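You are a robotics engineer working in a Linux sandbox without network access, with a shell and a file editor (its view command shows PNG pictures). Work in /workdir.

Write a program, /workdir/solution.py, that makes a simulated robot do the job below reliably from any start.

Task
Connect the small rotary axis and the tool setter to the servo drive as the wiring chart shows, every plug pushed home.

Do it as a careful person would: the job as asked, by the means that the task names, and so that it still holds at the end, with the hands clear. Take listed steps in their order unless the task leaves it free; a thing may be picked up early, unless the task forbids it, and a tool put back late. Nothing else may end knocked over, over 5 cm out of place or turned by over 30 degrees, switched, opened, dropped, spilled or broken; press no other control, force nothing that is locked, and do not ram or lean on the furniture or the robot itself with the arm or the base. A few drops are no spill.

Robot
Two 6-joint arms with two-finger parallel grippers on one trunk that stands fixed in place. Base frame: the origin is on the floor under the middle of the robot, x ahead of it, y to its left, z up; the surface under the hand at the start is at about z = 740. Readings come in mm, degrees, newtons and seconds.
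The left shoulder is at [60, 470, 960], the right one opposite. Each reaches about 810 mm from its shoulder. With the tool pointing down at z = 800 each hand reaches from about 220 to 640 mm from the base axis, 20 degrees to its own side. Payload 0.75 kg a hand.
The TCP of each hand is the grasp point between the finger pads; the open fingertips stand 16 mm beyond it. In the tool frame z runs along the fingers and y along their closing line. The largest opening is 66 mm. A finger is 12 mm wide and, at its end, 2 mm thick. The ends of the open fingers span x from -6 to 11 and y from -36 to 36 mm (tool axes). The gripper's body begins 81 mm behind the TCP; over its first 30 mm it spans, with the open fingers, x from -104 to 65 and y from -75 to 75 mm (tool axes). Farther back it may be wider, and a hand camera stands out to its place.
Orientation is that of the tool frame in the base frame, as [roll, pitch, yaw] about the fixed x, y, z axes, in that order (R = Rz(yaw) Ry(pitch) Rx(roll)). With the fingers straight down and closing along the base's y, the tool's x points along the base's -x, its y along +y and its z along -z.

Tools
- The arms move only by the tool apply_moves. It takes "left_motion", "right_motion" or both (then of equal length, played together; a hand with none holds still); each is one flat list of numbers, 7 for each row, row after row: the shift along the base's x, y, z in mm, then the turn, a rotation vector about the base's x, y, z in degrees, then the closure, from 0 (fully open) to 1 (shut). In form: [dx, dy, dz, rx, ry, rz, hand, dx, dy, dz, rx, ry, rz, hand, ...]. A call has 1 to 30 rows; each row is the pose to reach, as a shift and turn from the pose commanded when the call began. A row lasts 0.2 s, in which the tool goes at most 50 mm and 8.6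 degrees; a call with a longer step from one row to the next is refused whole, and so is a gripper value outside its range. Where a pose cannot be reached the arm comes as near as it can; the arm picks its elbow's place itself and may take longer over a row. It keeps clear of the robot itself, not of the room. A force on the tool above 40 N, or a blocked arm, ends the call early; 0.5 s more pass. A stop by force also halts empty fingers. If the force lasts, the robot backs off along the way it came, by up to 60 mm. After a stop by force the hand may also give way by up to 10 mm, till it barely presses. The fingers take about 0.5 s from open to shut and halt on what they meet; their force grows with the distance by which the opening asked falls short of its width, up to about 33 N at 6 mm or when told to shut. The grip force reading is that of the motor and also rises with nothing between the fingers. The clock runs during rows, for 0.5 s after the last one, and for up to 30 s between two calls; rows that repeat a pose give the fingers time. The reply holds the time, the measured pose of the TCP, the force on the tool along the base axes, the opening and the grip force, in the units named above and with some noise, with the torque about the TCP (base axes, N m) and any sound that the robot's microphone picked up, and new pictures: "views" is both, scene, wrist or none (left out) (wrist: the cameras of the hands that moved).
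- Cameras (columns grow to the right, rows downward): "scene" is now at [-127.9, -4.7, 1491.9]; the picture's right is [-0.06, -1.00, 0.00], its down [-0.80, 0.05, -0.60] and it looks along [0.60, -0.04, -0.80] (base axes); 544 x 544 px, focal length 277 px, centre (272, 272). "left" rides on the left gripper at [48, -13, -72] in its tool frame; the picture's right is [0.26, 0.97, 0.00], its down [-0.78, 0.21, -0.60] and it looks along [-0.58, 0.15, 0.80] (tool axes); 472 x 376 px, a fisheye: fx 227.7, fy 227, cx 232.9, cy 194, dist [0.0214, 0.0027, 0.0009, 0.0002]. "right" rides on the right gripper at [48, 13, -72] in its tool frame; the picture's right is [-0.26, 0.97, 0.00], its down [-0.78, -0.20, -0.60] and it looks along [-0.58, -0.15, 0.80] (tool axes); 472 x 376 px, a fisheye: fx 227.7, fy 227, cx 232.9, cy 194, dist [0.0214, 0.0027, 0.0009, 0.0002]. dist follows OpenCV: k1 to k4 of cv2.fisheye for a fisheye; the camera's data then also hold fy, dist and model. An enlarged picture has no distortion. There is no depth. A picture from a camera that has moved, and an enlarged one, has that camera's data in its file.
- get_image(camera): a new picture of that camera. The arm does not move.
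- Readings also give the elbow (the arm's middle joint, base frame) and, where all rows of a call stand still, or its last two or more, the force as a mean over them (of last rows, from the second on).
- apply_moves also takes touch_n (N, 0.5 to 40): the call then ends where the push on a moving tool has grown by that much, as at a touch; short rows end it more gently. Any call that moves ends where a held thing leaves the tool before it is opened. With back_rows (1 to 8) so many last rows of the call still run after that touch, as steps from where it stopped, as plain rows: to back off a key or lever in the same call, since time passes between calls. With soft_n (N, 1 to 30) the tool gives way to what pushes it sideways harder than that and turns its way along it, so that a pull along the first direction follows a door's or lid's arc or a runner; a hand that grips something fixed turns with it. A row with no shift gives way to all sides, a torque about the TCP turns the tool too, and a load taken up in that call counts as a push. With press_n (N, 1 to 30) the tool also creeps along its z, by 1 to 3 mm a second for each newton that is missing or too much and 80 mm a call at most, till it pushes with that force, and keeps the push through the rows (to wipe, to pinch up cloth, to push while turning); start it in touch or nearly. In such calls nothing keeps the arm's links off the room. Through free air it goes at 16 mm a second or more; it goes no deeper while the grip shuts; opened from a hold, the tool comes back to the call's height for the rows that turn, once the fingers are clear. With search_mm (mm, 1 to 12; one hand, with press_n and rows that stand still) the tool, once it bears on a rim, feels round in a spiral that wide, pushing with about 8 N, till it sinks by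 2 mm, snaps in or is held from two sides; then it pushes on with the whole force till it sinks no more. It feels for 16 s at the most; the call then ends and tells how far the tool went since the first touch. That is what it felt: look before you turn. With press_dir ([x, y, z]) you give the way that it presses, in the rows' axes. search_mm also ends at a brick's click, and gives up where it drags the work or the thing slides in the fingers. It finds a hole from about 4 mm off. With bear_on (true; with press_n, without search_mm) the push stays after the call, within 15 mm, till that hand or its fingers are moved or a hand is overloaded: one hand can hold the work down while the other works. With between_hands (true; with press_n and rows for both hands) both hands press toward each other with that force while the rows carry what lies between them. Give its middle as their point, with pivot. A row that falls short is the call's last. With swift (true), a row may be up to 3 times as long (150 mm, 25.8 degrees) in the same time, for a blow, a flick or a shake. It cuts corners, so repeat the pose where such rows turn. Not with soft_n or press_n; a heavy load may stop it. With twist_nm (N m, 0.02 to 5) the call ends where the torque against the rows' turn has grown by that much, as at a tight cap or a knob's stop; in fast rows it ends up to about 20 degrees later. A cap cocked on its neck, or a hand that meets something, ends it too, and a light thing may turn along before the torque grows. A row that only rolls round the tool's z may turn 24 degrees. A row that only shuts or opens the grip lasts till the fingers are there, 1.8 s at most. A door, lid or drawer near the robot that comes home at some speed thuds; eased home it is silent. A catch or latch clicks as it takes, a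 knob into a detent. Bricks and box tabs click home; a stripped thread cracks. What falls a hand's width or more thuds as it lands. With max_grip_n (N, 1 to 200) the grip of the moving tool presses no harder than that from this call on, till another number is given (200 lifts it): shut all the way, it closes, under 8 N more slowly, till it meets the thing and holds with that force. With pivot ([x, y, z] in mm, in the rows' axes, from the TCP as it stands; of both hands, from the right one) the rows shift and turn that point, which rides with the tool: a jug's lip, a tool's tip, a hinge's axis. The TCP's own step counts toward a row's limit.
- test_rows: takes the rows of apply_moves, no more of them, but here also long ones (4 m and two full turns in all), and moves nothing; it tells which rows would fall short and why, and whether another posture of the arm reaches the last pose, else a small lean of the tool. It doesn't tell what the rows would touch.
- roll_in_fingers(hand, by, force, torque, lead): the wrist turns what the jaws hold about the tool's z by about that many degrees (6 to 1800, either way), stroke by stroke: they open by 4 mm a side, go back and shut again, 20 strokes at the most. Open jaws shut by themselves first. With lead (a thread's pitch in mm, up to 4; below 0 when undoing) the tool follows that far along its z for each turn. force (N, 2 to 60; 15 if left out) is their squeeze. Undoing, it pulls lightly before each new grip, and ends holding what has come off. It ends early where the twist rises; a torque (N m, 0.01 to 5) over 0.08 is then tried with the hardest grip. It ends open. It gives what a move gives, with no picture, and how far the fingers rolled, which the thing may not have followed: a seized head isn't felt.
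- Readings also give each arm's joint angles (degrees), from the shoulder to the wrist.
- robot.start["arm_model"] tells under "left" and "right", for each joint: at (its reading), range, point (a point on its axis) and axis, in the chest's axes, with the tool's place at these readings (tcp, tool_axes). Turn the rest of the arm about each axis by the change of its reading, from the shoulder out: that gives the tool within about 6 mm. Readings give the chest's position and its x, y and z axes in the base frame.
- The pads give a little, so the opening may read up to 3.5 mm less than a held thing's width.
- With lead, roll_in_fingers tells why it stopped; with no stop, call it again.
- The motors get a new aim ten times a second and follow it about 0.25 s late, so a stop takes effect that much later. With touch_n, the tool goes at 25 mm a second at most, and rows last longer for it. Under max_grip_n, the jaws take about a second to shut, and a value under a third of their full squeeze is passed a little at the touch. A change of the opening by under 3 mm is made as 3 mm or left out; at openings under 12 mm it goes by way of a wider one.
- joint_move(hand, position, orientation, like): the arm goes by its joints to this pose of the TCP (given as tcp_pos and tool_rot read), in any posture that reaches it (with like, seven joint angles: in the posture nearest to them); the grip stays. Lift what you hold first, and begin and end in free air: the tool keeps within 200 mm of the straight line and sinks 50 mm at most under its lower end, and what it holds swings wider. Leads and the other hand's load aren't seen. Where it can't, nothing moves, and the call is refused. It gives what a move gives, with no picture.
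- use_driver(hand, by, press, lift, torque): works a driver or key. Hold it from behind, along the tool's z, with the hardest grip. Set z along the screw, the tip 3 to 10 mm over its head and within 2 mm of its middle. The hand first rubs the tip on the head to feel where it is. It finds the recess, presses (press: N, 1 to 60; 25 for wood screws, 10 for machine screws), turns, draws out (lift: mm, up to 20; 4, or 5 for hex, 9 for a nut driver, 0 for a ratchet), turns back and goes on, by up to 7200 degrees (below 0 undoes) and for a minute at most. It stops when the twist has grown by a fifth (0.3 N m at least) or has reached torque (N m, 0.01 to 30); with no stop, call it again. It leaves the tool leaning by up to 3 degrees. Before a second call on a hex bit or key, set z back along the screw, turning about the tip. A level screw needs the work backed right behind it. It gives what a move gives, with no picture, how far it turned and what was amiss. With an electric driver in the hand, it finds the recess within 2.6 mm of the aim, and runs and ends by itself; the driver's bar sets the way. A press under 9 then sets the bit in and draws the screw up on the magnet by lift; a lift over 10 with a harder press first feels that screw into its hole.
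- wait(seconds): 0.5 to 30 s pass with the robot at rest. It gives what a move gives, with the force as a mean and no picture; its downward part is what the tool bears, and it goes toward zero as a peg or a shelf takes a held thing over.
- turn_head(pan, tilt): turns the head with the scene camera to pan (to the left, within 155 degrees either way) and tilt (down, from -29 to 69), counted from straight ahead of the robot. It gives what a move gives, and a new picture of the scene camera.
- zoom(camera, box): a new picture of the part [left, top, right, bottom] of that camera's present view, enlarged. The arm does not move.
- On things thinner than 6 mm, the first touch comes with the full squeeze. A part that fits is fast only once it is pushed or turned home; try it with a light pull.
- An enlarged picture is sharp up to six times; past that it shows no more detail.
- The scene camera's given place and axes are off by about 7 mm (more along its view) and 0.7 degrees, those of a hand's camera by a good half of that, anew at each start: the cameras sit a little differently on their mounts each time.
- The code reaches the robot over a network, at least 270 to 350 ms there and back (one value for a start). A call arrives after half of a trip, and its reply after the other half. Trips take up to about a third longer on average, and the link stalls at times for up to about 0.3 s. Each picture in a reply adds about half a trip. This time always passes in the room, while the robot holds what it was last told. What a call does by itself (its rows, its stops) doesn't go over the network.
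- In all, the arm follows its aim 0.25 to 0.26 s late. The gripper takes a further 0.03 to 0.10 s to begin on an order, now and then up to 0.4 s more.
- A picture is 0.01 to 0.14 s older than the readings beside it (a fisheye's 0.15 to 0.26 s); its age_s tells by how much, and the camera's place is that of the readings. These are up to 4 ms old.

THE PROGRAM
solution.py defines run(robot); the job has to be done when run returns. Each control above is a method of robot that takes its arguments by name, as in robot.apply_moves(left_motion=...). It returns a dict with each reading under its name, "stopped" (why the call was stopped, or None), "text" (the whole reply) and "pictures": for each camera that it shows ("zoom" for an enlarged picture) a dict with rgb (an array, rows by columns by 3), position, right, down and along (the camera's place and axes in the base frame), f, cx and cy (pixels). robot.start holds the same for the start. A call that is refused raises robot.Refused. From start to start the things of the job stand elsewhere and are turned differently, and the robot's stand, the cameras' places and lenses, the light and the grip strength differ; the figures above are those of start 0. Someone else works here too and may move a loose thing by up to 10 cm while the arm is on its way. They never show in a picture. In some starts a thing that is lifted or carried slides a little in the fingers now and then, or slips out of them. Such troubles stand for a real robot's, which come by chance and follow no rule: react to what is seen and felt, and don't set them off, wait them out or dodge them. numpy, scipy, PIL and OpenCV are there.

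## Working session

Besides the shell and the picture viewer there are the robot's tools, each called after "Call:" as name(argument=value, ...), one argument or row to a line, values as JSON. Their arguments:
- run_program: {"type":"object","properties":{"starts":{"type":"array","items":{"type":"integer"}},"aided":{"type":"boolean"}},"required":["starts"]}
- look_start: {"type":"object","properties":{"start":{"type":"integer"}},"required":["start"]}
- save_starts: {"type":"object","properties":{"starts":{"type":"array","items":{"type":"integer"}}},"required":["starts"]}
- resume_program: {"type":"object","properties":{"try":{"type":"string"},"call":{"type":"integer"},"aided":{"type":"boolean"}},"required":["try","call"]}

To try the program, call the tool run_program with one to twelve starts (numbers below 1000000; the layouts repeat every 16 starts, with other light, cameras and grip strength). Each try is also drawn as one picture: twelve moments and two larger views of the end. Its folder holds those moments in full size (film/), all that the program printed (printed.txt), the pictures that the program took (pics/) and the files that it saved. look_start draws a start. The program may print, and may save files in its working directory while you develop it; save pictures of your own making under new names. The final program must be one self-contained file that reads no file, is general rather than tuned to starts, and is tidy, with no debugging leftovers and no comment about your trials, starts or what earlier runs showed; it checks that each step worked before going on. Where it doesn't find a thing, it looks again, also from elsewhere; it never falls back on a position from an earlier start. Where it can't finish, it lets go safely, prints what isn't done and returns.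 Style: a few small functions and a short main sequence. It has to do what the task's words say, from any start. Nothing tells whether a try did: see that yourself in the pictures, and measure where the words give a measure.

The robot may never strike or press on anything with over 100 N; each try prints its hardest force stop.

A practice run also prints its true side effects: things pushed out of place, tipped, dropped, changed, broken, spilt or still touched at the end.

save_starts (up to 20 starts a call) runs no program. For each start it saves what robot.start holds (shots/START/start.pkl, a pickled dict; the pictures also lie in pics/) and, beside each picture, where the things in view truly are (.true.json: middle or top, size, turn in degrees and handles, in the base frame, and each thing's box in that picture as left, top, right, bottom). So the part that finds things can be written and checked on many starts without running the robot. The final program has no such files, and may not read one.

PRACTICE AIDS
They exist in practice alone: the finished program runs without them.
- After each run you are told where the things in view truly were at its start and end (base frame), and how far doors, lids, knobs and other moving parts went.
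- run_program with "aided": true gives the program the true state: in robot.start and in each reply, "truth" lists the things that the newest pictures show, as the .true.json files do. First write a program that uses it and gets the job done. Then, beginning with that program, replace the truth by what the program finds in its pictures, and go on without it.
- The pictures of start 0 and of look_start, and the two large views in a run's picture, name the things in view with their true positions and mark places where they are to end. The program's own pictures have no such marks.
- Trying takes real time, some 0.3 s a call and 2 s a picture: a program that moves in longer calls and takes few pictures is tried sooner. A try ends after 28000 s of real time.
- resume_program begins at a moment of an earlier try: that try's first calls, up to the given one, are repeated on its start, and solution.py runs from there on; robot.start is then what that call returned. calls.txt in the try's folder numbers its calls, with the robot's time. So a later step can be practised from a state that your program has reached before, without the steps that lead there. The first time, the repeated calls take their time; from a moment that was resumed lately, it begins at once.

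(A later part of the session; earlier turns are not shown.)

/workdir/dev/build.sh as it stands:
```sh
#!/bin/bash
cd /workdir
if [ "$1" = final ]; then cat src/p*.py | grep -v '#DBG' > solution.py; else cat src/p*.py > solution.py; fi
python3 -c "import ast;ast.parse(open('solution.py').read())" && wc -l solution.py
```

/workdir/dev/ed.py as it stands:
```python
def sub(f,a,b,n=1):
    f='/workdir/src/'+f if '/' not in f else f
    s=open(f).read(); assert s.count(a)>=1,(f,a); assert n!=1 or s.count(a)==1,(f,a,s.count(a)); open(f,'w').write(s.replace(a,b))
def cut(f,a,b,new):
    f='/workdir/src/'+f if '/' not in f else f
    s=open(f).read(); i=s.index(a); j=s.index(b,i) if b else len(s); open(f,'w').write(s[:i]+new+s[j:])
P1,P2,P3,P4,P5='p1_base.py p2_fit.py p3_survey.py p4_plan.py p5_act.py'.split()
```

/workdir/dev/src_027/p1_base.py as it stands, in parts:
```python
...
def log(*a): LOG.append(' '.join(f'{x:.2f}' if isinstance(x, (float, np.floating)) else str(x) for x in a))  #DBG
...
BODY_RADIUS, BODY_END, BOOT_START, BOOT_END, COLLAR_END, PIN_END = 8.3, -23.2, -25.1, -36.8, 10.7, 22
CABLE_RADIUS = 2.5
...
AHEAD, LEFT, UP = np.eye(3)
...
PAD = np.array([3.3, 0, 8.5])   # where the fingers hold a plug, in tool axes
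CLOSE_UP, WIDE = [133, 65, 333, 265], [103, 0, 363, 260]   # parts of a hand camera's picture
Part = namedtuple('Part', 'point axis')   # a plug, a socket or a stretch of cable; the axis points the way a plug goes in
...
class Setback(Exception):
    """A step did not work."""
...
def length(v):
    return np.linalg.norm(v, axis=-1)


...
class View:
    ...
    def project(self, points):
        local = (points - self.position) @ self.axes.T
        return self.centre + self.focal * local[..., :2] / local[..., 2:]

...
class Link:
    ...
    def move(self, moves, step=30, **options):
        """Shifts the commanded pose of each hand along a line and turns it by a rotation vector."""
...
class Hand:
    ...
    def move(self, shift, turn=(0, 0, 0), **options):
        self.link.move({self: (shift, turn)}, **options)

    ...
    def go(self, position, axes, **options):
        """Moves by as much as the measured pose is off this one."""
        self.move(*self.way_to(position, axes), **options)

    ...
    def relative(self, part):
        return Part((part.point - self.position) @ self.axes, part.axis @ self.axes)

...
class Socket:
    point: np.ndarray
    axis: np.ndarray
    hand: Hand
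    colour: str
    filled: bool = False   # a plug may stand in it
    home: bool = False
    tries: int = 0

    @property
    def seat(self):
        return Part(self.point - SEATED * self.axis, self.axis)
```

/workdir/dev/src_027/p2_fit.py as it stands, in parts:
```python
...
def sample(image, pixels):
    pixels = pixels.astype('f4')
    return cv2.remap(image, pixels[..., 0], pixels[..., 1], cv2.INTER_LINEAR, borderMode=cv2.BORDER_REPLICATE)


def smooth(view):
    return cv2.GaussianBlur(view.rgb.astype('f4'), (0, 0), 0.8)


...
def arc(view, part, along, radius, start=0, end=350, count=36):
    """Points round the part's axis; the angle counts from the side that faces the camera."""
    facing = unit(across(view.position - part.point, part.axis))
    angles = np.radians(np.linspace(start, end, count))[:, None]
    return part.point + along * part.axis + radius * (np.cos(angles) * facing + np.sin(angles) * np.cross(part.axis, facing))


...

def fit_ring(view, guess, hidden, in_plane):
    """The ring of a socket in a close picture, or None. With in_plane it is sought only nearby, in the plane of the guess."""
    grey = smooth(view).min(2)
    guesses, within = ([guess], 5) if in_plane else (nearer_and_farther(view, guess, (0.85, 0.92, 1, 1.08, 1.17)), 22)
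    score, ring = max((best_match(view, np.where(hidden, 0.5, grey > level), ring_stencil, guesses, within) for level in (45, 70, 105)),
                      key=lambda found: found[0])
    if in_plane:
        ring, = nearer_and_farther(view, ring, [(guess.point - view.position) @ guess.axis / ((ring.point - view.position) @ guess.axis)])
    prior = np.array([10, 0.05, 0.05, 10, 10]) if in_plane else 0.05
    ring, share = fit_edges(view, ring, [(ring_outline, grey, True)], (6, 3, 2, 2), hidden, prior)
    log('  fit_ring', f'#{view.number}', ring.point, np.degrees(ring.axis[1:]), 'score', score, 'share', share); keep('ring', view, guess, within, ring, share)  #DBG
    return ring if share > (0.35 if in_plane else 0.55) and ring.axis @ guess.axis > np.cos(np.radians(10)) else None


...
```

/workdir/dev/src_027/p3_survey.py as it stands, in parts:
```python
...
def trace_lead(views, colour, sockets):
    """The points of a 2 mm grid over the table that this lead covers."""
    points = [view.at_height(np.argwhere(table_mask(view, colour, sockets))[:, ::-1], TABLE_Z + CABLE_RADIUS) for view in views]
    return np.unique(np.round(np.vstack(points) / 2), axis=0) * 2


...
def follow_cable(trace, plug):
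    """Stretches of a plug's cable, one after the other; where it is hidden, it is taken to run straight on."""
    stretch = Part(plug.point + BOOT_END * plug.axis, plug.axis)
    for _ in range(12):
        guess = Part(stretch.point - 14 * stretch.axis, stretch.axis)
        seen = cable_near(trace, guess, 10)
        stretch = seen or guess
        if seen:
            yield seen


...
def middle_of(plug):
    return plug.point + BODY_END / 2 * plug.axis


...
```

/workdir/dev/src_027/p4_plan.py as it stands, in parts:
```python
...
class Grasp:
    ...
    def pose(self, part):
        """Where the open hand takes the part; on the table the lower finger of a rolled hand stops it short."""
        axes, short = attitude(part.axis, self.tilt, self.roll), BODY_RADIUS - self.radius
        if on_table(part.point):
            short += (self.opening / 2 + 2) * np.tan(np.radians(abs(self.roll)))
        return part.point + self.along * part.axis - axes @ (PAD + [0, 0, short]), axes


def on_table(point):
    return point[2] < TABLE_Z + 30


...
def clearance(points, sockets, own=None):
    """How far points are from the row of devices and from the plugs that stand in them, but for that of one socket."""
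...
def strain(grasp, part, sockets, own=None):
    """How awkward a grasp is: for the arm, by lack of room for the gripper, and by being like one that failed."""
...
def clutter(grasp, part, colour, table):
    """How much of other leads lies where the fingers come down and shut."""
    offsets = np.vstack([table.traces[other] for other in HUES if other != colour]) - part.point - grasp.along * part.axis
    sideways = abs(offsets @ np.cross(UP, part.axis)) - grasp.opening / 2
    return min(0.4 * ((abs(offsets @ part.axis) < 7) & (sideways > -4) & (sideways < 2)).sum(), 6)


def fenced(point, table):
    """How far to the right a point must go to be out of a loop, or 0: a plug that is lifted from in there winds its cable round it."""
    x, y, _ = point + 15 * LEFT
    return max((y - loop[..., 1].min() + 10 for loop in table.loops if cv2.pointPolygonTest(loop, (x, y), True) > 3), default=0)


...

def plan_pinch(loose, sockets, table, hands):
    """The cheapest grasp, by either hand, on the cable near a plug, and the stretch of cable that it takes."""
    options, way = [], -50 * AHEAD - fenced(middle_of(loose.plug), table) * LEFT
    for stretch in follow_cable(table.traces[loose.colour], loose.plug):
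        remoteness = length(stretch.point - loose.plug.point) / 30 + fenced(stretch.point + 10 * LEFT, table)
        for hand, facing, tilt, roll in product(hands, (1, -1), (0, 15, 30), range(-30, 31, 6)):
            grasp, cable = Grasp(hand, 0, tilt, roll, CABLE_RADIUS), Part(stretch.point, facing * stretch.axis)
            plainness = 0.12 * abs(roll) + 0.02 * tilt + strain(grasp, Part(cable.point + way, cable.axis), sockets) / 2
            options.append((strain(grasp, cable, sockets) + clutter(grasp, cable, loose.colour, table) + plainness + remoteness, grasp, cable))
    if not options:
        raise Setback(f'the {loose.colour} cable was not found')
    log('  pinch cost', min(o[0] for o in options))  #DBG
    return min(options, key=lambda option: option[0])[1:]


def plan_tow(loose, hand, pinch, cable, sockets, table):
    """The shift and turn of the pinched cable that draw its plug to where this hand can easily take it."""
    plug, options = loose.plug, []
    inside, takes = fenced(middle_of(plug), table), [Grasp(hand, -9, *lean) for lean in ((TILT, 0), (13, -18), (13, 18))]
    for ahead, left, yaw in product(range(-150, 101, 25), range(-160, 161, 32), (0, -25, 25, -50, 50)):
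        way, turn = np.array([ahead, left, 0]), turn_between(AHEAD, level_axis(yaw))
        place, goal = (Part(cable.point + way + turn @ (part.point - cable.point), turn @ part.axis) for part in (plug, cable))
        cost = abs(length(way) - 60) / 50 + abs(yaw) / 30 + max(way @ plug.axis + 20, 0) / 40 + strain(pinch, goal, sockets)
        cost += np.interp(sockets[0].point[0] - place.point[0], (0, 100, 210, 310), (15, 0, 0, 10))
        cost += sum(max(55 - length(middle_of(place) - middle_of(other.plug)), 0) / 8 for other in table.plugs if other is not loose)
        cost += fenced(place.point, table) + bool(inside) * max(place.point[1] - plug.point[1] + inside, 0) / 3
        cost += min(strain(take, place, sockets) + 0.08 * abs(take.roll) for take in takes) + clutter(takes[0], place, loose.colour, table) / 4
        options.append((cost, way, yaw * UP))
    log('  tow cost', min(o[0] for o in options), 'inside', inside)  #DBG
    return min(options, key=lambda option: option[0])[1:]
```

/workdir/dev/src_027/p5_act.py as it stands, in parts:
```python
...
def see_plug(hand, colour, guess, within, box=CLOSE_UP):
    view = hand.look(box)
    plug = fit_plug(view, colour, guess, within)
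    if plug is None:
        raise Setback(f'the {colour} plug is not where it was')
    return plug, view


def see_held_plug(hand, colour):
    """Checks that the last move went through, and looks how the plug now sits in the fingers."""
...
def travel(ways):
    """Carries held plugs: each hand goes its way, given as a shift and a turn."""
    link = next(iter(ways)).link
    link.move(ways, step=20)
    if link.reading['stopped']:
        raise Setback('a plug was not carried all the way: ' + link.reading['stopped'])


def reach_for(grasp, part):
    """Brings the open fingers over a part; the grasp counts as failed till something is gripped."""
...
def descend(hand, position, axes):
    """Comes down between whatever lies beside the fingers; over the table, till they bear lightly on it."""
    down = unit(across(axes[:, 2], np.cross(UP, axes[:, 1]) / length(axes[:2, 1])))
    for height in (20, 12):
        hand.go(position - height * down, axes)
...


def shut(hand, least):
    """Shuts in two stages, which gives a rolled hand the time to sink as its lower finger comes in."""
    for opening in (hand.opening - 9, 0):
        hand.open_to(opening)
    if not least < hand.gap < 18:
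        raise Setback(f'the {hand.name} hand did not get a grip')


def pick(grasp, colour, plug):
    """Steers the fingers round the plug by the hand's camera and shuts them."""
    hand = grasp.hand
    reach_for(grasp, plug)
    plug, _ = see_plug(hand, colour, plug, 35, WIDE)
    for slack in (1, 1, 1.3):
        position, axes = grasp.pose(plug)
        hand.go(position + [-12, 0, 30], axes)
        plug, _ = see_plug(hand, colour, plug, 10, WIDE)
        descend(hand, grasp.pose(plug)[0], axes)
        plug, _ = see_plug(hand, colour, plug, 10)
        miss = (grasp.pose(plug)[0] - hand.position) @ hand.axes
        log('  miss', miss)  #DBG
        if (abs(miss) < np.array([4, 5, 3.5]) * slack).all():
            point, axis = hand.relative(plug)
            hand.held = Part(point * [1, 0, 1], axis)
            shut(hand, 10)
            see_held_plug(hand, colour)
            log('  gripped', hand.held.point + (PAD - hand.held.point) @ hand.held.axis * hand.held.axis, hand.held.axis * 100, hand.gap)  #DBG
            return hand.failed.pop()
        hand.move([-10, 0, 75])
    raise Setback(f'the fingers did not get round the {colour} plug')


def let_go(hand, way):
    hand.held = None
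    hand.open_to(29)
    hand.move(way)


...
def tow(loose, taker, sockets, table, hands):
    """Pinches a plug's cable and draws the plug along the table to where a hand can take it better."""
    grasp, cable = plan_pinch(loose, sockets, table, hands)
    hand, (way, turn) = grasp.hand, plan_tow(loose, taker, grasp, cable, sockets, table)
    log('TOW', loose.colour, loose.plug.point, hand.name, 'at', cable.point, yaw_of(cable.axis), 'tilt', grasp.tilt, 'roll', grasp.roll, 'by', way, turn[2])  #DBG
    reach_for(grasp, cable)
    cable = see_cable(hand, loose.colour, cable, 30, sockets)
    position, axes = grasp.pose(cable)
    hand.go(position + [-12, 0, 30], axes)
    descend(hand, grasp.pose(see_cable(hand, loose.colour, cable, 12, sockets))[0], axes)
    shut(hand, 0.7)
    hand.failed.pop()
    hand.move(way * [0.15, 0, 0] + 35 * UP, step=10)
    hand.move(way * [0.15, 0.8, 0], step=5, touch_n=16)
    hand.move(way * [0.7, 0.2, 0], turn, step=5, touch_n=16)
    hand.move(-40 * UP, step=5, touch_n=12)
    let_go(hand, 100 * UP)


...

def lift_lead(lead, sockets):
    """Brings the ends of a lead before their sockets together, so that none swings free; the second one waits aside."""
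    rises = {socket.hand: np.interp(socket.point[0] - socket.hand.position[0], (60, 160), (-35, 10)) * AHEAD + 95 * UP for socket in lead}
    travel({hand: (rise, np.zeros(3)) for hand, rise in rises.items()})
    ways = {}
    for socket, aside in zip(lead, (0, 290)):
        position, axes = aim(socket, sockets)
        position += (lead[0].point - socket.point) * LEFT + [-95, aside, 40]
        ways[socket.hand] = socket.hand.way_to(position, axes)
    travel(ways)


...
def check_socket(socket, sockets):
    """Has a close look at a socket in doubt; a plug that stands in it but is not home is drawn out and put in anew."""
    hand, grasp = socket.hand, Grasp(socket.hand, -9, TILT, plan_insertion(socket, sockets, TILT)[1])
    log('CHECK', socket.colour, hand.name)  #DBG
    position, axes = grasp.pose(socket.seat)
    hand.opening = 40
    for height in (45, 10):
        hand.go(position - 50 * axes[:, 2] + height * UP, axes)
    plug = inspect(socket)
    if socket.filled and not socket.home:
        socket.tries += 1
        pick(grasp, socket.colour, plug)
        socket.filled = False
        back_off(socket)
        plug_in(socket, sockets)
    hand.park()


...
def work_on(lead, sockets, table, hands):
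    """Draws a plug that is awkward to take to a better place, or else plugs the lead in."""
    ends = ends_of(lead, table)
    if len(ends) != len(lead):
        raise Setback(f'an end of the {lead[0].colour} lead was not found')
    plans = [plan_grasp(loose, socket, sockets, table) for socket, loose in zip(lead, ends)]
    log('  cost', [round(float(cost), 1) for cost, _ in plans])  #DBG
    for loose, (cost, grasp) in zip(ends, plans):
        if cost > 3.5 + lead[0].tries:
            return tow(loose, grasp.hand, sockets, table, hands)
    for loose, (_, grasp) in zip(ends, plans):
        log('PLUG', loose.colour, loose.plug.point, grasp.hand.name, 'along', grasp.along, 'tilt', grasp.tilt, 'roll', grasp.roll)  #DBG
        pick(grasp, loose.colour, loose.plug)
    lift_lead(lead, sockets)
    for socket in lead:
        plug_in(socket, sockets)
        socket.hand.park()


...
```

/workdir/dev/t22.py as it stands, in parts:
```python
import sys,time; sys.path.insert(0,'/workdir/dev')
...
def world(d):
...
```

View /workdir/dev/a.png

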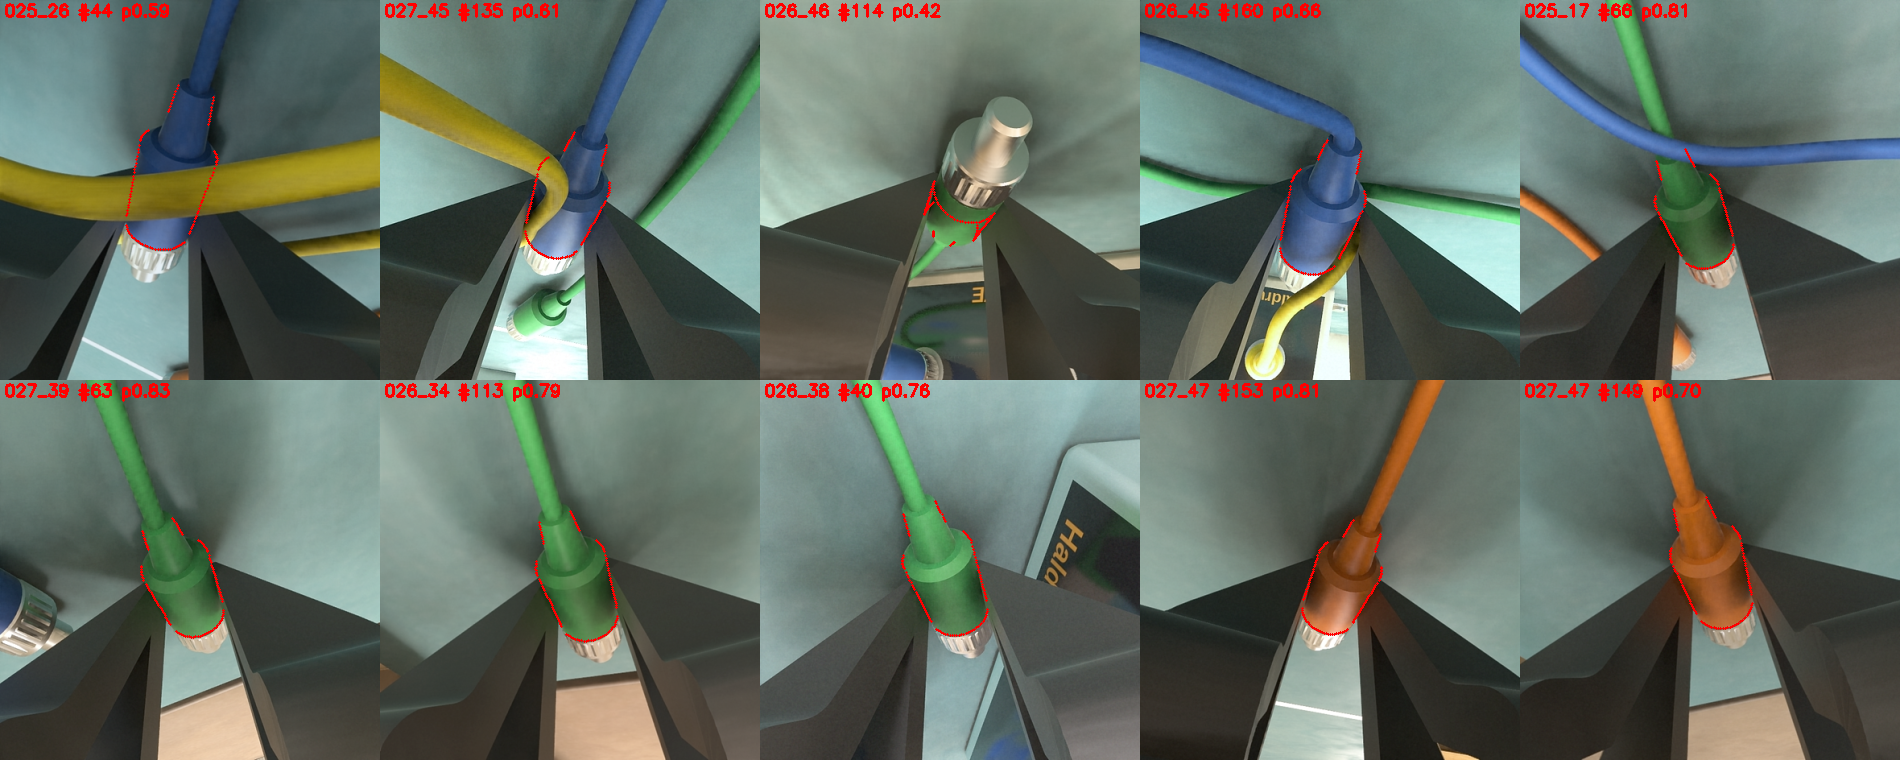

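```bash
cd /workdir; python3 - <<'E'
import sys; sys.path.insert(0,'dev')
from ed import *
sub(P1,"    home: bool = False\n","    home: bool = False\n    buried: bool = False   # its plug lies under another lead\n")
sub(P2,"def fit_ring(view,",'''def covered(view, plug):
    """Whether another lead lies over the plug."""
    back = np.array([arc(view, plug, along, BODY_RADIUS, -60, 60) for along in np.arange(BODY_END + 1, 0)])
    hue, saturation, value = cv2.split(cv2.cvtColor(sample(smooth(view), view.project(back)), cv2.COLOR_RGB2HSV))
    return np.mean((abs(hue - np.median(hue)) > 20) & (saturation > 0.35) & (saturation * value > 25)) > 0.08


def fit_ring(view,''')
sub(P3,"    return np.unique(np.round(np.vstack(points) / 2), axis=0) * 2\n","    points = np.unique(np.round(np.vstack(points) / 2), axis=0) * 2\n    return points[clearance(points, sockets) > 0]\n")
sub(P3,"Part(plug.point + BOOT_END * plug.axis, plug.axis)\n    for _ in range(12):","Part(plug.point + (BOOT_END + 7) * plug.axis, plug.axis)\n    for _ in range(18):")
cut(P4,"def plan_pinch(","def plan_tow(",'''def plan_pinch(loose, sockets, table, hands):
    """The cheapest grasp, by either hand, on the cable of a plug, and the stretch of cable that it takes.

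    Fingers that are rolled far shut over a cable that lies flat; only just behind the plug does it stand off the table.
    """
    options, way = [], -50 * AHEAD - fenced(middle_of(loose.plug), table) * LEFT
    for stretch in follow_cable(table.traces[loose.colour], loose.plug):
        distance = length(stretch.point - loose.plug.point)
        remoteness, flatness = distance / 30 + fenced(stretch.point + 10 * LEFT, table), np.interp(distance, (48, 68), (0, 1))
        for hand, facing, tilt, roll in product(hands, (1, -1), (0, 15, 30), range(-30, 31, 6)):
            grasp, cable = Grasp(hand, 0, tilt, roll, CABLE_RADIUS), Part(stretch.point, facing * stretch.axis)
            cost = remoteness + 0.12 * abs(roll) + 0.6 * flatness * max(abs(roll) - 15, 0) + 0.02 * tilt
            cost += strain(grasp, cable, sockets) + strain(grasp, Part(cable.point + way, cable.axis), sockets) / 2
            options.append((cost + clutter(grasp, cable, loose.colour, table), grasp, cable))
    if not options:
        raise Setback(f'the {loose.colour} cable was not found')
    log('  pinch cost', min(o[0] for o in options))  #DBG
    return min(options, key=lambda option: option[0])[1:]


''')
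sub(P5,"""    if link.reading['stopped']:
        raise Setback('a plug was not carried all the way: ' + link.reading['stopped'])
""","""    if link.reading['stopped'] or any(length(hand.force) > 20 for hand in ways):
        raise Setback('a plug was not carried freely: ' + (link.reading['stopped'] or 'its lead pulls'))
""")
cut(P5,"def shut(hand, least):","def pick(",'''def shut(hand, least):
    """Shuts in two stages; on the table, a rolled hand sinks as its lower finger comes in."""
    sink = 12 * abs(hand.axes[2, 1]) * on_table(hand.position - 15 * UP)
    for opening in (hand.opening - 9, 0):
        hand.opening = opening
        hand.move(-sink * UP)
    if not least < hand.gap < 18:
        raise Setback(f'the {hand.name} hand did not get a grip')


''')
cut(P5,"def pick(","def let_go(",'''def pick(grasp, socket, plug):
    """Steers the fingers round a socket's plug by the hand's camera and shuts them."""
    hand, colour = grasp.hand, socket.colour
    reach_for(grasp, plug)
    plug, _ = see_plug(hand, colour, plug, 35, WIDE)
    for slack in (1, 1, 1.3):
        position, axes = grasp.pose(plug)
        hand.go(position + [-12, 0, 30], axes)
        plug, _ = see_plug(hand, colour, plug, 10, WIDE)
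        descend(hand, grasp.pose(plug)[0], axes)
        plug, view = see_plug(hand, colour, plug, 10)
        miss = (grasp.pose(plug)[0] - hand.position) @ hand.axes
        log('  miss', miss)  #DBG
        if (abs(miss + [0, 0, 2]) < np.array([4, 5, 5.5]) * slack).all():
            break
        hand.move([-10, 0, 75])
    else:
        raise Setback(f'the fingers did not get round the {colour} plug')
    point, axis = hand.relative(plug)
    hand.held = Part(point * [1, 0, 1], axis)
    shut(hand, 10)
    plug, view = see_held_plug(hand, colour)
    log('  gripped', hand.held.point + (PAD - hand.held.point) @ hand.held.axis * hand.held.axis, hand.held.axis * 100, hand.gap)  #DBG
    socket.buried = covered(view, plug)
    if socket.buried:
        raise Setback(f'another lead lies over the {colour} plug')
    hand.failed.pop()


''')
sub(P5,"plug, view = see_plug(hand, colour, plug, 10)\n        miss","plug, _ = see_plug(hand, colour, plug, 10)\n        miss")
sub(P5,"""    shut(hand, 0.7)
    hand.failed.pop()
    hand.move(way * [0.15, 0, 0] + 35 * UP, step=10)
""","""    shut(hand, 0.7)
    hand.move(way * [0.15, 0, 0] + 35 * UP, step=10)
    if hand.gap < 0.7:
        raise Setback(f'the {loose.colour} cable slipped out of the fingers')
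    hand.failed.pop()
""")
sub(P5,"pick(grasp, socket.colour, plug)","pick(grasp, socket, plug)")
cut(P5,"    for loose, (cost, grasp) in zip(ends, plans):","    lift_lead(lead",'''    for socket, loose, (cost, grasp) in zip(lead, ends, plans):
        if socket.buried or cost > 3.5 + socket.tries:
            socket.buried = False
            return tow(loose, socket.hand, sockets, table, hands)
    for socket, loose, (_, grasp) in zip(lead, ends, plans):
        log('PLUG', loose.colour, loose.plug.point, grasp.hand.name, 'along', grasp.along, 'tilt', grasp.tilt, 'roll', grasp.roll)  #DBG
        pick(grasp, socket, loose.plug)
''')
E
dev/build.sh; python3 dev/t28.py 027_39:1 027_32:1 027_47:0 027_47:3 026_34:1 026_36:1 026_37:0 026_41:0 026_43:0 | cut -c1-330
```

```text
1189 solution.py
027_39:1 first green | gr 0.93 c1.0 t25 r12 | gl 0.93 c10.5 t13 r-18 TOW l t0 r-18 [-125  -64] -25.0 (8.44,3.36 inside 71.51) | br 0.91 c0.0 t25 r0 | bl 0.92 c0.6 t25 r0 | or 0.91 c0.5 t25 r-6 | ol 0.93 c2.3 t25 r18 time 1.2 4.7
027_32:1 first blue | gr 0.91 c0.0 t25 r0 | gl 0.91 c0.3 t25 r0 | br 0.88 c1.9 t13 r12 | bl 0.89 c10.9 t19 r-18 TOW l t15 r18 [-125  -64] -25.0 (8.18,3.88 inside 70.87) | or 0.92 c7.8 t13 r18 TOW r t0 r24 [-100   32] 25.0 (4.37,1.73 inside 0) | ol 0.92 c0.9 t25 r0 time 1.4 8.4
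027_47:0 first yellow | yl 0.80 c26.0 t13 r18 TOW l t15 r30 [-100   32] 0.0 (7.04,0.90 inside 0) time 3.8 4.7
027_47:3 first yellow | yl 0.92 c5.2 t25 r0 TOW l t0 r0 [-50  32] 0.0 (4.95,0.01 inside 0) time 4.4 4.2
026_34:1 first yellow | yl 0.89 c1.7 t19 r18 time 1.3 0.5
026_36:1 first yellow | yl 0.74 c1.7 t19 r18 time 4.2 0.8
026_37:0 first yellow | yl 0.90 c5.3 t19 r12 TOW l t0 r-12 [-50  32] 0.0 (3.30,0.01 inside 0) time 1.7 4.2
026_41:0 first yellow | yl 0.91 c7.7 t19 r18 TOW l t0 r12 [-50  64] 0.0 (6.37,0.42 inside 0) time 1.1 4.4
026_43:0 first yellow | yl 0.90 c15.7 t13 r18 TOW l t15 r24 [-100   64] 0.0 (4.65,1.17 inside 0) time 3.6 4.1
```

View /workdir/dev/a.png

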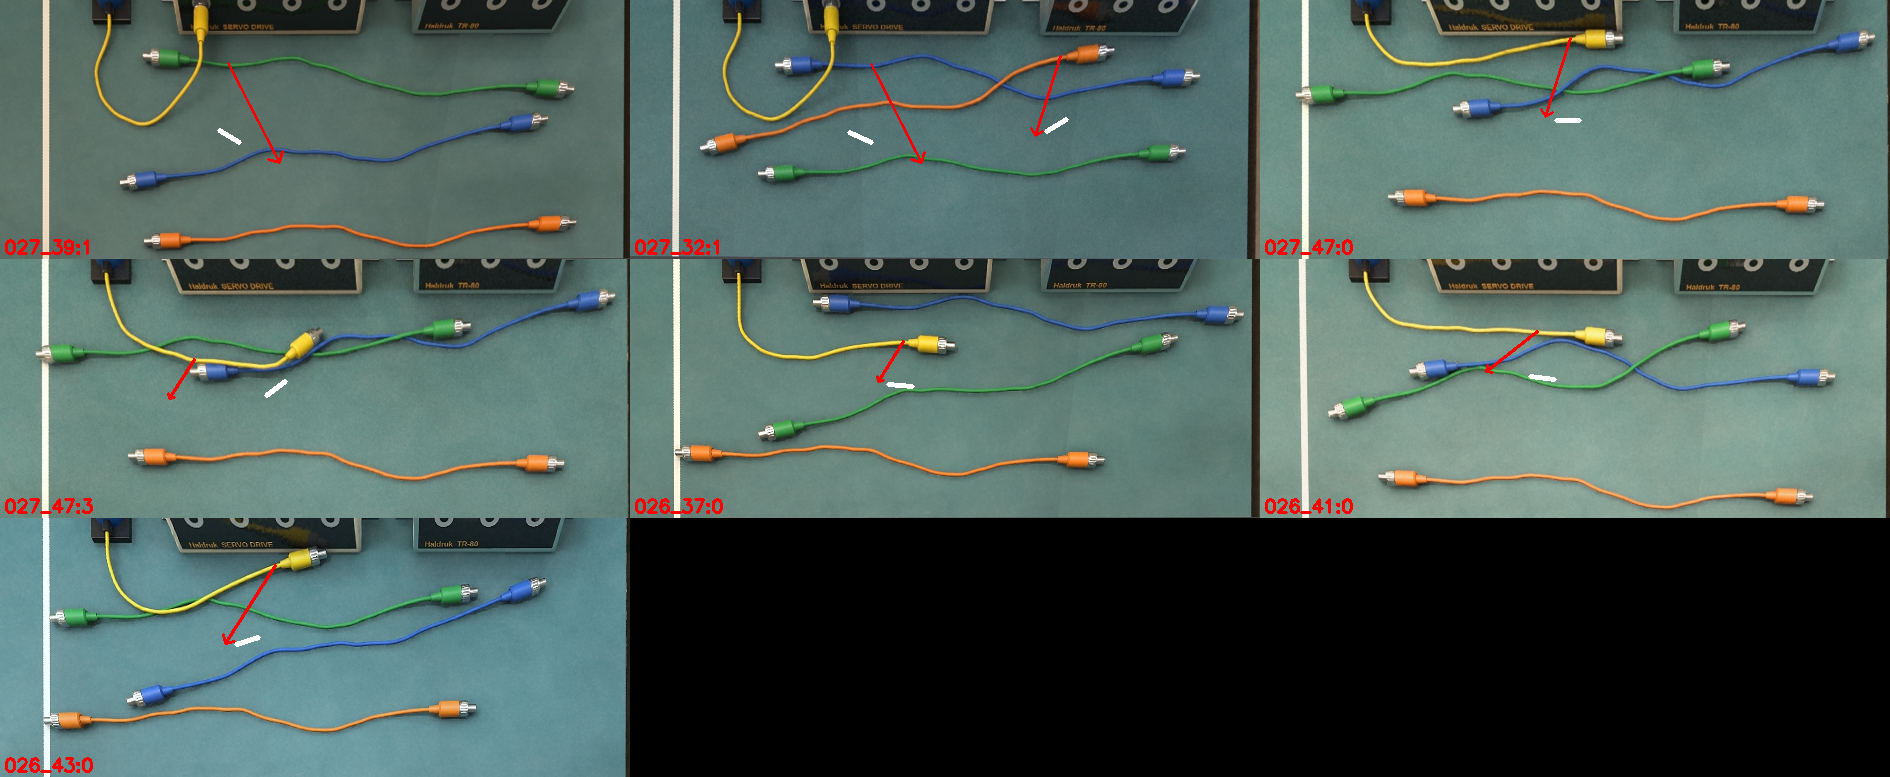

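```bash
cd /workdir; python3 - <<'E'
import sys; sys.path.insert(0,'dev')
from ed import *
sub(P4,"y - loop[..., 1].min() + 10 for","y - loop[..., 1].min() + 25 for")
E
dev/build.sh
```

```text
1189 solution.py
```

Call:
run_program(
  starts=[48,50,52,53,55,57,58,59,61,63],
  aided=true,
)

```text
start 48: the program ran to its end; ended at 783 s after 519 calls; force stops 0; side effects: none; picture: runs/030_start48/film.png
truly, at the start (base frame, mm): orange lead middle [417.0, -2.0, 744.0]; orange plug middle [360.0, 233.0, 748.0], turned 15.0 degrees; orange plug middle [478.0, -234.0, 748.0], turned 8.0 degrees; green lead middle [337.0, -83.0, 743.0]; green plug middle [323.0, 159.0, 748.0], turned 3.0 degrees; green plug middle [352.0, -325.0, 748.0], turned 3.0 degrees; blue lead middle [453.0, -103.0, 743.0]; blue plug middle [460.0, 137.0, 748.0], turned 4.0 degrees; blue plug middle [448.0, -342.0, 748.0], turned 2.0 degrees; yellow lead middle [455.0, 131.0, 744.0]; yellow plug middle [472.0, -29.0, 751.0], turned 66.0 degrees; wiring chart middle [715.0, -112.0, 873.0], turned -90.0 degrees
truly, at the end (base frame, mm): orange lead middle [392.0, -127.0, 757.0]; orange plug middle [487.0, -70.0, 787.0], turned -91.0 degrees; orange plug middle [487.0, -260.0, 788.0], turned 90.0 degrees; green lead middle [401.0, -140.0, 765.0]; green plug middle [487.0, 37.0, 789.0], turned -93.0 degrees; green plug middle [487.0, -314.0, 788.0], turned 87.0 degrees; blue lead middle [395.0, -85.0, 772.0]; blue plug middle [487.0, -15.0, 788.0], turned -93.0 degrees; blue plug middle [487.0, -206.0, 789.0], turned 88.0 degrees; yellow lead middle [430.0, 165.0, 754.0]; yellow plug middle [487.0, 92.0, 789.0], turned 84.0 degrees; stepped top jaw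 middle [343.0, 445.0, 760.0], turned 3.0 degrees; master jaw middle [335.0, 530.0, 759.0], turned -6.0 degrees; stepped top jaw middle [428.0, 445.0, 760.0], turned -4.0 degrees; master jaw middle [420.0, 530.0, 759.0], turned 7.0 degrees; rest pad middle [377.0, -727.0, 761.0], turned -90.0 degrees
the labels of the sockets were not found on the chart
the labels of the sockets were not found on the chart
the right hand did not get a grip
All seven plugs are home.

start 50: the program ran to its end; ended at 649 s after 401 calls; force stops 0; side effects: none; picture: runs/030_start50/film.png
truly, at the start (base frame, mm): orange lead middle [326.0, 118.0, 743.0]; orange plug middle [276.0, 355.0, 748.0], turned 12.0 degrees; orange plug middle [377.0, -119.0, 748.0], turned 12.0 degrees; green lead middle [261.0, -33.0, 743.0]; green plug middle [272.0, 210.0, 748.0], turned -3.0 degrees; green plug middle [250.0, -275.0, 748.0], turned -3.0 degrees; blue lead middle [418.0, -48.0, 743.0]; blue plug middle [416.0, 194.0, 748.0], turned 1.0 degrees; blue plug middle [421.0, -291.0, 748.0], turned 1.0 degrees; yellow lead middle [395.0, 247.0, 744.0]; yellow plug middle [400.0, 92.0, 748.0], turned -1.0 degrees; wiring chart middle [672.0, 58.0, 873.0], turned -90.0 degrees
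truly, at the end (base frame, mm): orange lead middle [318.0, -62.0, 755.0]; orange plug middle [437.0, 30.0, 788.0], turned -93.0 degrees; orange plug middle [437.0, -160.0, 787.0], turned 97.0 degrees; green lead middle [352.0, -40.0, 767.0]; green plug middle [436.0, 139.0, 788.0], turned -96.0 degrees; green plug middle [437.0, -214.0, 789.0], turned 63.0 degrees; blue lead middle [348.0, -21.0, 757.0]; blue plug middle [437.0, 83.0, 789.0], turned -96.0 degrees; blue plug middle [437.0, -106.0, 788.0], turned 90.0 degrees; yellow lead middle [387.0, 276.0, 754.0]; yellow plug middle [437.0, 192.0, 789.0], turned 86.0 degrees; stepped top jaw middle [293.0, 545.0, 760.0], turned 3.0 degrees; rest pad middle [327.0, -627.0, 761.0], turned -90.0 degrees; stepped top jaw middle [378.0, 545.0, 760.0], turned -4.0 degrees; locating pin middle [373.0, -627.0, 769.0], turned -90.0 degrees; heel post middle [327.0, -669.0, 771.0], turned -90.0 degrees
All seven plugs are home.

start 52: the program ran to its end; ended at 1068 s after 593 calls; force stops 1, the hardest at 53 N; side effects: none; picture: runs/030_start52/film.png
truly, at the start (base frame, mm): orange lead middle [332.0, 29.0, 745.0]; orange plug middle [339.0, 270.0, 749.0], turned -6.0 degrees; orange plug middle [333.0, -210.0, 748.0], turned 0.0 degrees; green lead middle [340.0, 131.0, 743.0]; green plug middle [300.0, 369.0, 748.0], turned 11.0 degrees; green plug middle [378.0, -106.0, 748.0], turned 4.0 degrees; blue lead middle [532.0, 2.0, 743.0]; blue plug middle [537.0, 246.0, 748.0], turned -4.0 degrees; blue plug middle [538.0, -241.0, 748.0], turned 0.0 degrees; yellow lead middle [520.0, 238.0, 744.0]; yellow plug middle [508.0, 65.0, 748.0], turned 8.0 degrees
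truly, at the end (base frame, mm): orange lead middle [475.0, 4.0, 763.0]; orange plug middle [537.0, 79.0, 787.0], turned -79.0 degrees; orange plug middle [537.0, -110.0, 788.0], turned 89.0 degrees; green lead middle [461.0, -1.0, 762.0]; green plug middle [536.0, 186.0, 788.0], turned -85.0 degrees; green plug middle [537.0, -164.0, 788.0], turned -87.0 degrees; blue lead middle [489.0, 22.0, 776.0]; blue plug middle [537.0, 132.0, 788.0], turned 95.0 degrees; blue plug middle [537.0, -56.0, 788.0], turned 90.0 degrees; yellow lead middle [478.0, 302.0, 755.0]; yellow plug middle [537.0, 240.0, 788.0], turned 91.0 degrees; stepped top jaw middle [393.0, 595.0, 760.0], turned 3.0 degrees; rest pad middle [427.0, -577.0, 761.0], turned -90.0 degrees; heel post middle [427.0, -619.0, 771.0], turned -90.0 degrees; locating pin middle [473.0, -577.0, 769.0], turned -90.0 degrees; stepped top jaw middle [478.0, 595.0, 760.0], turned -4.0 degrees
an end of the blue lead was not found
another lead lies over the blue plug
All seven plugs are home.

start 53: the program ran to its end; ended at 1025 s after 614 calls; force stops 0; side effects: none; picture: runs/030_start53/film.png
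truly, at the start (base frame, mm): orange lead middle [293.0, 72.0, 743.0]; orange plug middle [298.0, 314.0, 748.0], turned -1.0 degrees; orange plug middle [289.0, -171.0, 748.0], turned -1.0 degrees; green lead middle [382.0, -26.0, 743.0]; green plug middle [327.0, 210.0, 748.0], turned 13.0 degrees; green plug middle [436.0, -262.0, 748.0], turned 13.0 degrees; blue lead middle [480.0, -102.0, 743.0]; blue plug middle [488.0, 140.0, 748.0], turned -2.0 degrees; blue plug middle [472.0, -345.0, 748.0], turned -2.0 degrees; yellow lead middle [446.0, 181.0, 744.0]; yellow plug middle [435.0, 17.0, 748.0], turned -4.0 degrees; wiring chart middle [728.0, -12.0, 873.0], turned -87.0 degrees
truly, at the end (base frame, mm): orange lead middle [363.0, -129.0, 764.0]; orange plug middle [486.0, -22.0, 787.0], turned -84.0 degrees; orange plug middle [488.0, -210.0, 788.0], turned 91.0 degrees; green lead middle [419.0, -80.0, 760.0]; green plug middle [486.0, 88.0, 788.0], turned -91.0 degrees; green plug middle [486.0, -263.0, 788.0], turned 88.0 degrees; blue lead middle [290.0, -195.0, 747.0]; blue plug middle [379.0, -49.0, 749.0], turned 102.0 degrees; blue plug middle [412.0, -368.0, 748.0], turned 41.0 degrees; yellow lead middle [436.0, 221.0, 753.0]; yellow plug middle [487.0, 141.0, 788.0], turned 92.0 degrees; stepped top jaw middle [343.0, 495.0, 760.0], turned 3.0 degrees; master jaw middle [335.0, 580.0, 759.0], turned -6.0 degrees; stepped top jaw middle [428.0, 495.0, 760.0], turned -4.0 degrees; master jaw middle [420.0, 580.0, 759.0], turned 7.0 degrees; rest pad middle [377.0, -677.0, 761.0], turned -90.0 degrees
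a plug was not carried freely: its lead pulls
the blue plug is not where it was
the right hand did not get a grip
the blue plug is not where it was
another lead lies over the blue plug
Not done: socket 3 from the left (blue), socket 5 from the left (blue)

start 55: the program ran to its end; ended at 943 s after 566 calls; force stops 1, the hardest at 43 N; side effects: none; picture: runs/030_start55/film.png
truly, at the start (base frame, mm): orange lead middle [250.0, -103.0, 743.0]; orange plug middle [240.0, 139.0, 748.0], turned 2.0 degrees; orange plug middle [260.0, -345.0, 748.0], turned 2.0 degrees; green lead middle [451.0, -101.0, 743.0]; green plug middle [471.0, 141.0, 748.0], turned -5.0 degrees; green plug middle [430.0, -343.0, 748.0], turned -5.0 degrees; blue lead middle [352.0, -70.0, 743.0]; blue plug middle [316.0, 170.0, 748.0], turned 8.0 degrees; blue plug middle [388.0, -310.0, 748.0], turned 8.0 degrees; yellow lead middle [449.0, 120.0, 744.0]; yellow plug middle [433.0, -47.0, 748.0], turned -1.0 degrees; wiring chart middle [727.0, -32.0, 873.0], turned -93.0 degrees; stepped top jaw middle [343.0, 445.0, 760.0], turned 3.0 degrees
truly, at the end (base frame, mm): orange lead middle [365.0, -176.0, 765.0]; orange plug middle [487.0, -70.0, 788.0], turned -92.0 degrees; orange plug middle [487.0, -260.0, 788.0], turned 89.0 degrees; green lead middle [427.0, -133.0, 756.0]; green plug middle [486.0, 37.0, 786.0], turned -85.0 degrees; green plug middle [487.0, -314.0, 789.0], turned -84.0 degrees; blue lead middle [366.0, -129.0, 762.0]; blue plug middle [487.0, -17.0, 788.0], turned -90.0 degrees; blue plug middle [487.0, -206.0, 789.0], turned 86.0 degrees; yellow lead middle [423.0, 163.0, 745.0]; yellow plug middle [419.0, 19.0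, 748.0], turned 31.0 degrees; stepped top jaw middle [343.0, 445.0, 760.0], turned 3.0 degrees; master jaw middle [335.0, 530.0, 759.0], turned -6.0 degrees; stepped top jaw middle [428.0, 445.0, 760.0], turned -4.0 degrees; master jaw middle [420.0, 530.0, 759.0], turned 7.0 degrees; stepped top jaw middle [513.0, 445.0, 760.0], turned 9.0 degrees
the green plug has moved too far in the fingers
the left hand did not get a grip
an end of the yellow lead was not found
an end of the yellow lead was not found
an end of the yellow lead was not found
an end of the yellow lead was not found
an end of the yellow lead was not found
an end of the yellow lead was not found
an end of the yellow lead was not found
Not done: socket 1 from the left (yellow)

start 57: the program ran to its end; ended at 767 s after 448 calls; force stops 0; side effects: none; picture: runs/030_start57/film.png
truly, at the start (base frame, mm): orange lead middle [261.0, 28.0, 743.0]; orange plug middle [272.0, 270.0, 748.0], turned -3.0 degrees; orange plug middle [250.0, -214.0, 748.0], turned -3.0 degrees; green lead middle [404.0, 100.0, 744.0]; green plug middle [359.0, 333.0, 748.0], turned 18.0 degrees; green plug middle [456.0, -130.0, 748.0], turned 12.0 degrees; blue lead middle [414.0, -4.0, 743.0]; blue plug middle [407.0, 232.0, 748.0], turned 8.0 degrees; blue plug middle [399.0, -242.0, 748.0], turned 0.0 degrees; yellow lead middle [467.0, 194.0, 744.0]; yellow plug middle [448.0, 23.0, 748.0], turned -6.0 degrees
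truly, at the end (base frame, mm): orange lead middle [364.0, -70.0, 760.0]; orange plug middle [487.0, 29.0, 789.0], turned -94.0 degrees; orange plug middle [487.0, -160.0, 788.0], turned 95.0 degrees; green lead middle [406.0, -42.0, 756.0]; green plug middle [487.0, 136.0, 788.0], turned 86.0 degrees; green plug middle [486.0, -214.0, 788.0], turned 90.0 degrees; blue lead middle [390.0, 67.0, 745.0]; blue plug middle [398.0, 270.0, 749.0], turned -8.0 degrees; blue plug middle [366.0, -104.0, 751.0], turned -131.0 degrees; yellow lead middle [428.0, 259.0, 763.0]; yellow plug middle [487.0, 191.0, 788.0], turned 92.0 degrees; stepped top jaw middle [343.0, 545.0, 760.0], turned 3.0 degrees; master jaw middle [335.0, 630.0, 759.0], turned -6.0 degrees; stepped top jaw middle [428.0, 545.0, 760.0], turned -4.0 degrees; rest pad middle [377.0, -627.0, 761.0], turned -90.0 degrees; locating pin middle [423.0, -627.0, 769.0], turned -90.0 degrees
an end of the blue lead was not found
the blue plug is not where it was
the blue plug is not where it was
the blue plug is not where it was
an end of the blue lead was not found
the blue plug is not where it was
the blue plug is not where it was
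an end of the blue lead was not found
Not done: socket 3 from the left (blue), socket 5 from the left (blue)

start 58: the program ran to its end; ended at 767 s after 482 calls; force stops 0; side effects: none; picture: runs/030_start58/film.png
truly, at the start (base frame, mm): orange lead middle [322.0, 172.0, 743.0]; orange plug middle [389.0, 405.0, 748.0], turned -16.0 degrees; orange plug middle [257.0, -61.0, 748.0], turned -15.0 degrees; green lead middle [326.0, 77.0, 744.0]; green plug middle [323.0, 318.0, 748.0], turned 8.0 degrees; green plug middle [321.0, -165.0, 748.0], turned 0.0 degrees; blue lead middle [418.0, 35.0, 743.0]; blue plug middle [456.0, 275.0, 748.0], turned -9.0 degrees; blue plug middle [381.0, -204.0, 748.0], turned -9.0 degrees; yellow lead middle [463.0, 261.0, 747.0]; yellow plug middle [480.0, 96.0, 748.0], turned 7.0 degrees
truly, at the end (base frame, mm): orange lead middle [381.0, 1.0, 758.0]; orange plug middle [487.0, 79.0, 788.0], turned -90.0 degrees; orange plug middle [487.0, -110.0, 788.0], turned -112.0 degrees; green lead middle [201.0, -9.0, 576.0]; green plug middle [198.0, -7.0, 333.0], turned 165.0 degrees; green plug middle [281.0, -28.0, 752.0], turned -94.0 degrees; blue lead middle [393.0, 42.0, 756.0]; blue plug middle [487.0, 133.0, 788.0], turned -89.0 degrees; blue plug middle [487.0, -56.0, 789.0], turned -84.0 degrees; yellow lead middle [433.0, 320.0, 753.0]; yellow plug middle [487.0, 241.0, 788.0], turned 94.0 degrees; rest pad middle [377.0, -577.0, 761.0], turned -90.0 degrees; heel post middle [377.0, -619.0, 771.0], turned -90.0 degrees; locating pin middle [423.0, -577.0, 769.0], turned -90.0 degrees; stepped top jaw middle [343.0, 595.0, 760.0], turned 3.0 degrees; pin holder middle [400.0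, -640.0, 748.0], turned -90.0 degrees
an end of the green lead was not found
an end of the green lead was not found
an end of the green lead was not found
an end of the green lead was not found
an end of the green lead was not found
an end of the green lead was not found
an end of the green lead was not found
an end of the green lead was not found
an end of the green lead was not found
Not done: socket 2 from the left (green), socket 7 from the left (green)

start 59: the program ran to its end; ended at 632 s after 376 calls; force stops 0; side effects: none; picture: runs/030_start59/film.png
truly, at the start (base frame, mm): orange lead middle [347.0, 172.0, 743.0]; orange plug middle [340.0, 414.0, 748.0], turned 2.0 degrees; orange plug middle [354.0, -71.0, 748.0], turned 2.0 degrees; green lead middle [479.0, 166.0, 743.0]; green plug middle [469.0, 406.0, 748.0], turned 3.0 degrees; green plug middle [497.0, -73.0, 748.0], turned 8.0 degrees; blue lead middle [437.0, 76.0, 743.0]; blue plug middle [371.0, 311.0, 748.0], turned 16.0 degrees; blue plug middle [503.0, -159.0, 748.0], turned 20.0 degrees; yellow lead middle [510.0, 273.0, 747.0]; yellow plug middle [542.0, 116.0, 748.0], turned 14.0 degrees
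truly, at the end (base frame, mm): orange lead middle [416.0, -30.0, 758.0]; orange plug middle [537.0, 79.0, 788.0], turned -90.0 degrees; orange plug middle [537.0, -110.0, 787.0], turned 107.0 degrees; green lead middle [450.0, 9.0, 761.0]; green plug middle [537.0, 186.0, 788.0], turned -89.0 degrees; green plug middle [537.0, -164.0, 788.0], turned -97.0 degrees; blue lead middle [439.0, 39.0, 756.0]; blue plug middle [537.0, 133.0, 787.0], turned -86.0 degrees; blue plug middle [537.0, -57.0, 788.0], turned 90.0 degrees; yellow lead middle [480.0, 315.0, 755.0]; yellow plug middle [537.0, 241.0, 789.0], turned 84.0 degrees; stepped top jaw middle [393.0, 595.0, 760.0], turned 3.0 degrees; rest pad middle [427.0, -577.0, 761.0], turned -90.0 degrees; heel post middle [427.0, -619.0, 771.0], turned -90.0 degrees; locating pin middle [473.0, -577.0, 769.0], turned -90.0 degrees; master jaw middle [385.0, 680.0, 759.0], turned -6.0 degrees
the orange plug has moved too far in the fingers
All seven plugs are home.

start 61: the program ran to its end; ended at 626 s after 414 calls; force stops 0; side effects: none; picture: runs/030_start61/film.png
truly, at the start (base frame, mm): orange lead middle [370.0, 92.0, 744.0]; orange plug middle [367.0, 327.0, 748.0], turned 4.0 degrees; orange plug middle [389.0, -137.0, 748.0], turned 5.0 degrees; green lead middle [314.0, 94.0, 743.0]; green plug middle [319.0, 336.0, 748.0], turned -1.0 degrees; green plug middle [310.0, -149.0, 748.0], turned -1.0 degrees; blue lead middle [358.0, 8.0, 744.0]; blue plug middle [363.0, 245.0, 748.0], turned 0.0 degrees; blue plug middle [350.0, -230.0, 748.0], turned 2.0 degrees; yellow lead middle [406.0, 236.0, 745.0]; yellow plug middle [416.0, 75.0, 748.0], turned 1.0 degrees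; wiring chart middle [679.0, 10.0, 873.0], turned -90.0 degrees
truly, at the end (base frame, mm): orange lead middle [322.0, -51.0, 761.0]; orange plug middle [437.0, 29.0, 788.0], turned -89.0 degrees; orange plug middle [437.0, -160.0, 788.0], turned 91.0 degrees; green lead middle [354.0, -45.0, 770.0]; green plug middle [436.0, 137.0, 788.0], turned -91.0 degrees; green plug middle [437.0, -214.0, 788.0], turned 99.0 degrees; blue lead middle [363.0, -7.0, 762.0]; blue plug middle [437.0, 83.0, 789.0], turned -92.0 degrees; blue plug middle [437.0, -106.0, 789.0], turned 83.0 degrees; yellow lead middle [382.0, 267.0, 754.0]; yellow plug middle [437.0, 191.0, 787.0], turned 93.0 degrees; stepped top jaw middle [293.0, 545.0, 760.0], turned 3.0 degrees; stepped top jaw middle [378.0, 545.0, 760.0], turned -4.0 degrees; rest pad middle [327.0, -627.0, 761.0], turned -90.0 degrees; locating pin middle [373.0, -627.0, 769.0], turned -90.0 degrees; master jaw middle [285.0, 630.0, 759.0], turned -6.0 degrees
All seven plugs are home.

start 63: the program ran to its end; ended at 842 s after 482 calls; force stops 0; side effects: none; picture: runs/030_start63/film.png
truly, at the start (base frame, mm): orange lead middle [341.0, 65.0, 743.0]; orange plug middle [346.0, 307.0, 748.0], turned -1.0 degrees; orange plug middle [336.0, -178.0, 748.0], turned -1.0 degrees; green lead middle [493.0, 180.0, 743.0]; green plug middle [476.0, 422.0, 748.0], turned 4.0 degrees; green plug middle [507.0, -61.0, 748.0], turned 6.0 degrees; blue lead middle [501.0, -6.0, 744.0]; blue plug middle [458.0, 227.0, 748.0], turned 5.0 degrees; blue plug middle [541.0, -242.0, 748.0], turned 10.0 degrees; yellow lead middle [533.0, 243.0, 744.0]; yellow plug middle [545.0, 72.0, 748.0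], turned 0.0 degrees; locating pin middle [427.0, -703.0, 769.0], turned -90.0 degrees; heel post middle [427.0, -619.0, 771.0], turned -90.0 degrees; heel post middle [473.0, -703.0, 771.0], turned -90.0 degrees; rest pad middle [427.0, -577.0, 761.0], turned -90.0 degrees; pin holder middle [450.0, -640.0, 748.0], turned -90.0 degrees
truly, at the end (base frame, mm): orange lead middle [442.0, -30.0, 758.0]; orange plug middle [537.0, 79.0, 788.0], turned -87.0 degrees; orange plug middle [536.0, -111.0, 788.0], turned 94.0 degrees; green lead middle [490.0, -13.0, 761.0]; green plug middle [536.0, 186.0, 787.0], turned -87.0 degrees; green plug middle [537.0, -164.0, 788.0], turned 91.0 degrees; blue lead middle [416.0, 29.0, 759.0]; blue plug middle [537.0, 133.0, 787.0], turned -84.0 degrees; blue plug middle [537.0, -55.0, 788.0], turned 82.0 degrees; yellow lead middle [479.0, 304.0, 755.0]; yellow plug middle [537.0, 241.0, 789.0], turned 89.0 degrees; rest pad middle [427.0, -577.0, 761.0], turned -90.0 degrees; heel post middle [427.0, -619.0, 771.0], turned -90.0 degrees; stepped top jaw middle [393.0, 595.0, 760.0], turned 3.0 degrees; locating pin middle [473.0, -577.0, 769.0], turned -90.0 degrees; pin holder middle [450.0, -640.0, 748.0], turned -90.0 degrees
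the left hand did not get a grip
the green plug is not where it was
the green cable is not where it was
All seven plugs are home.
```

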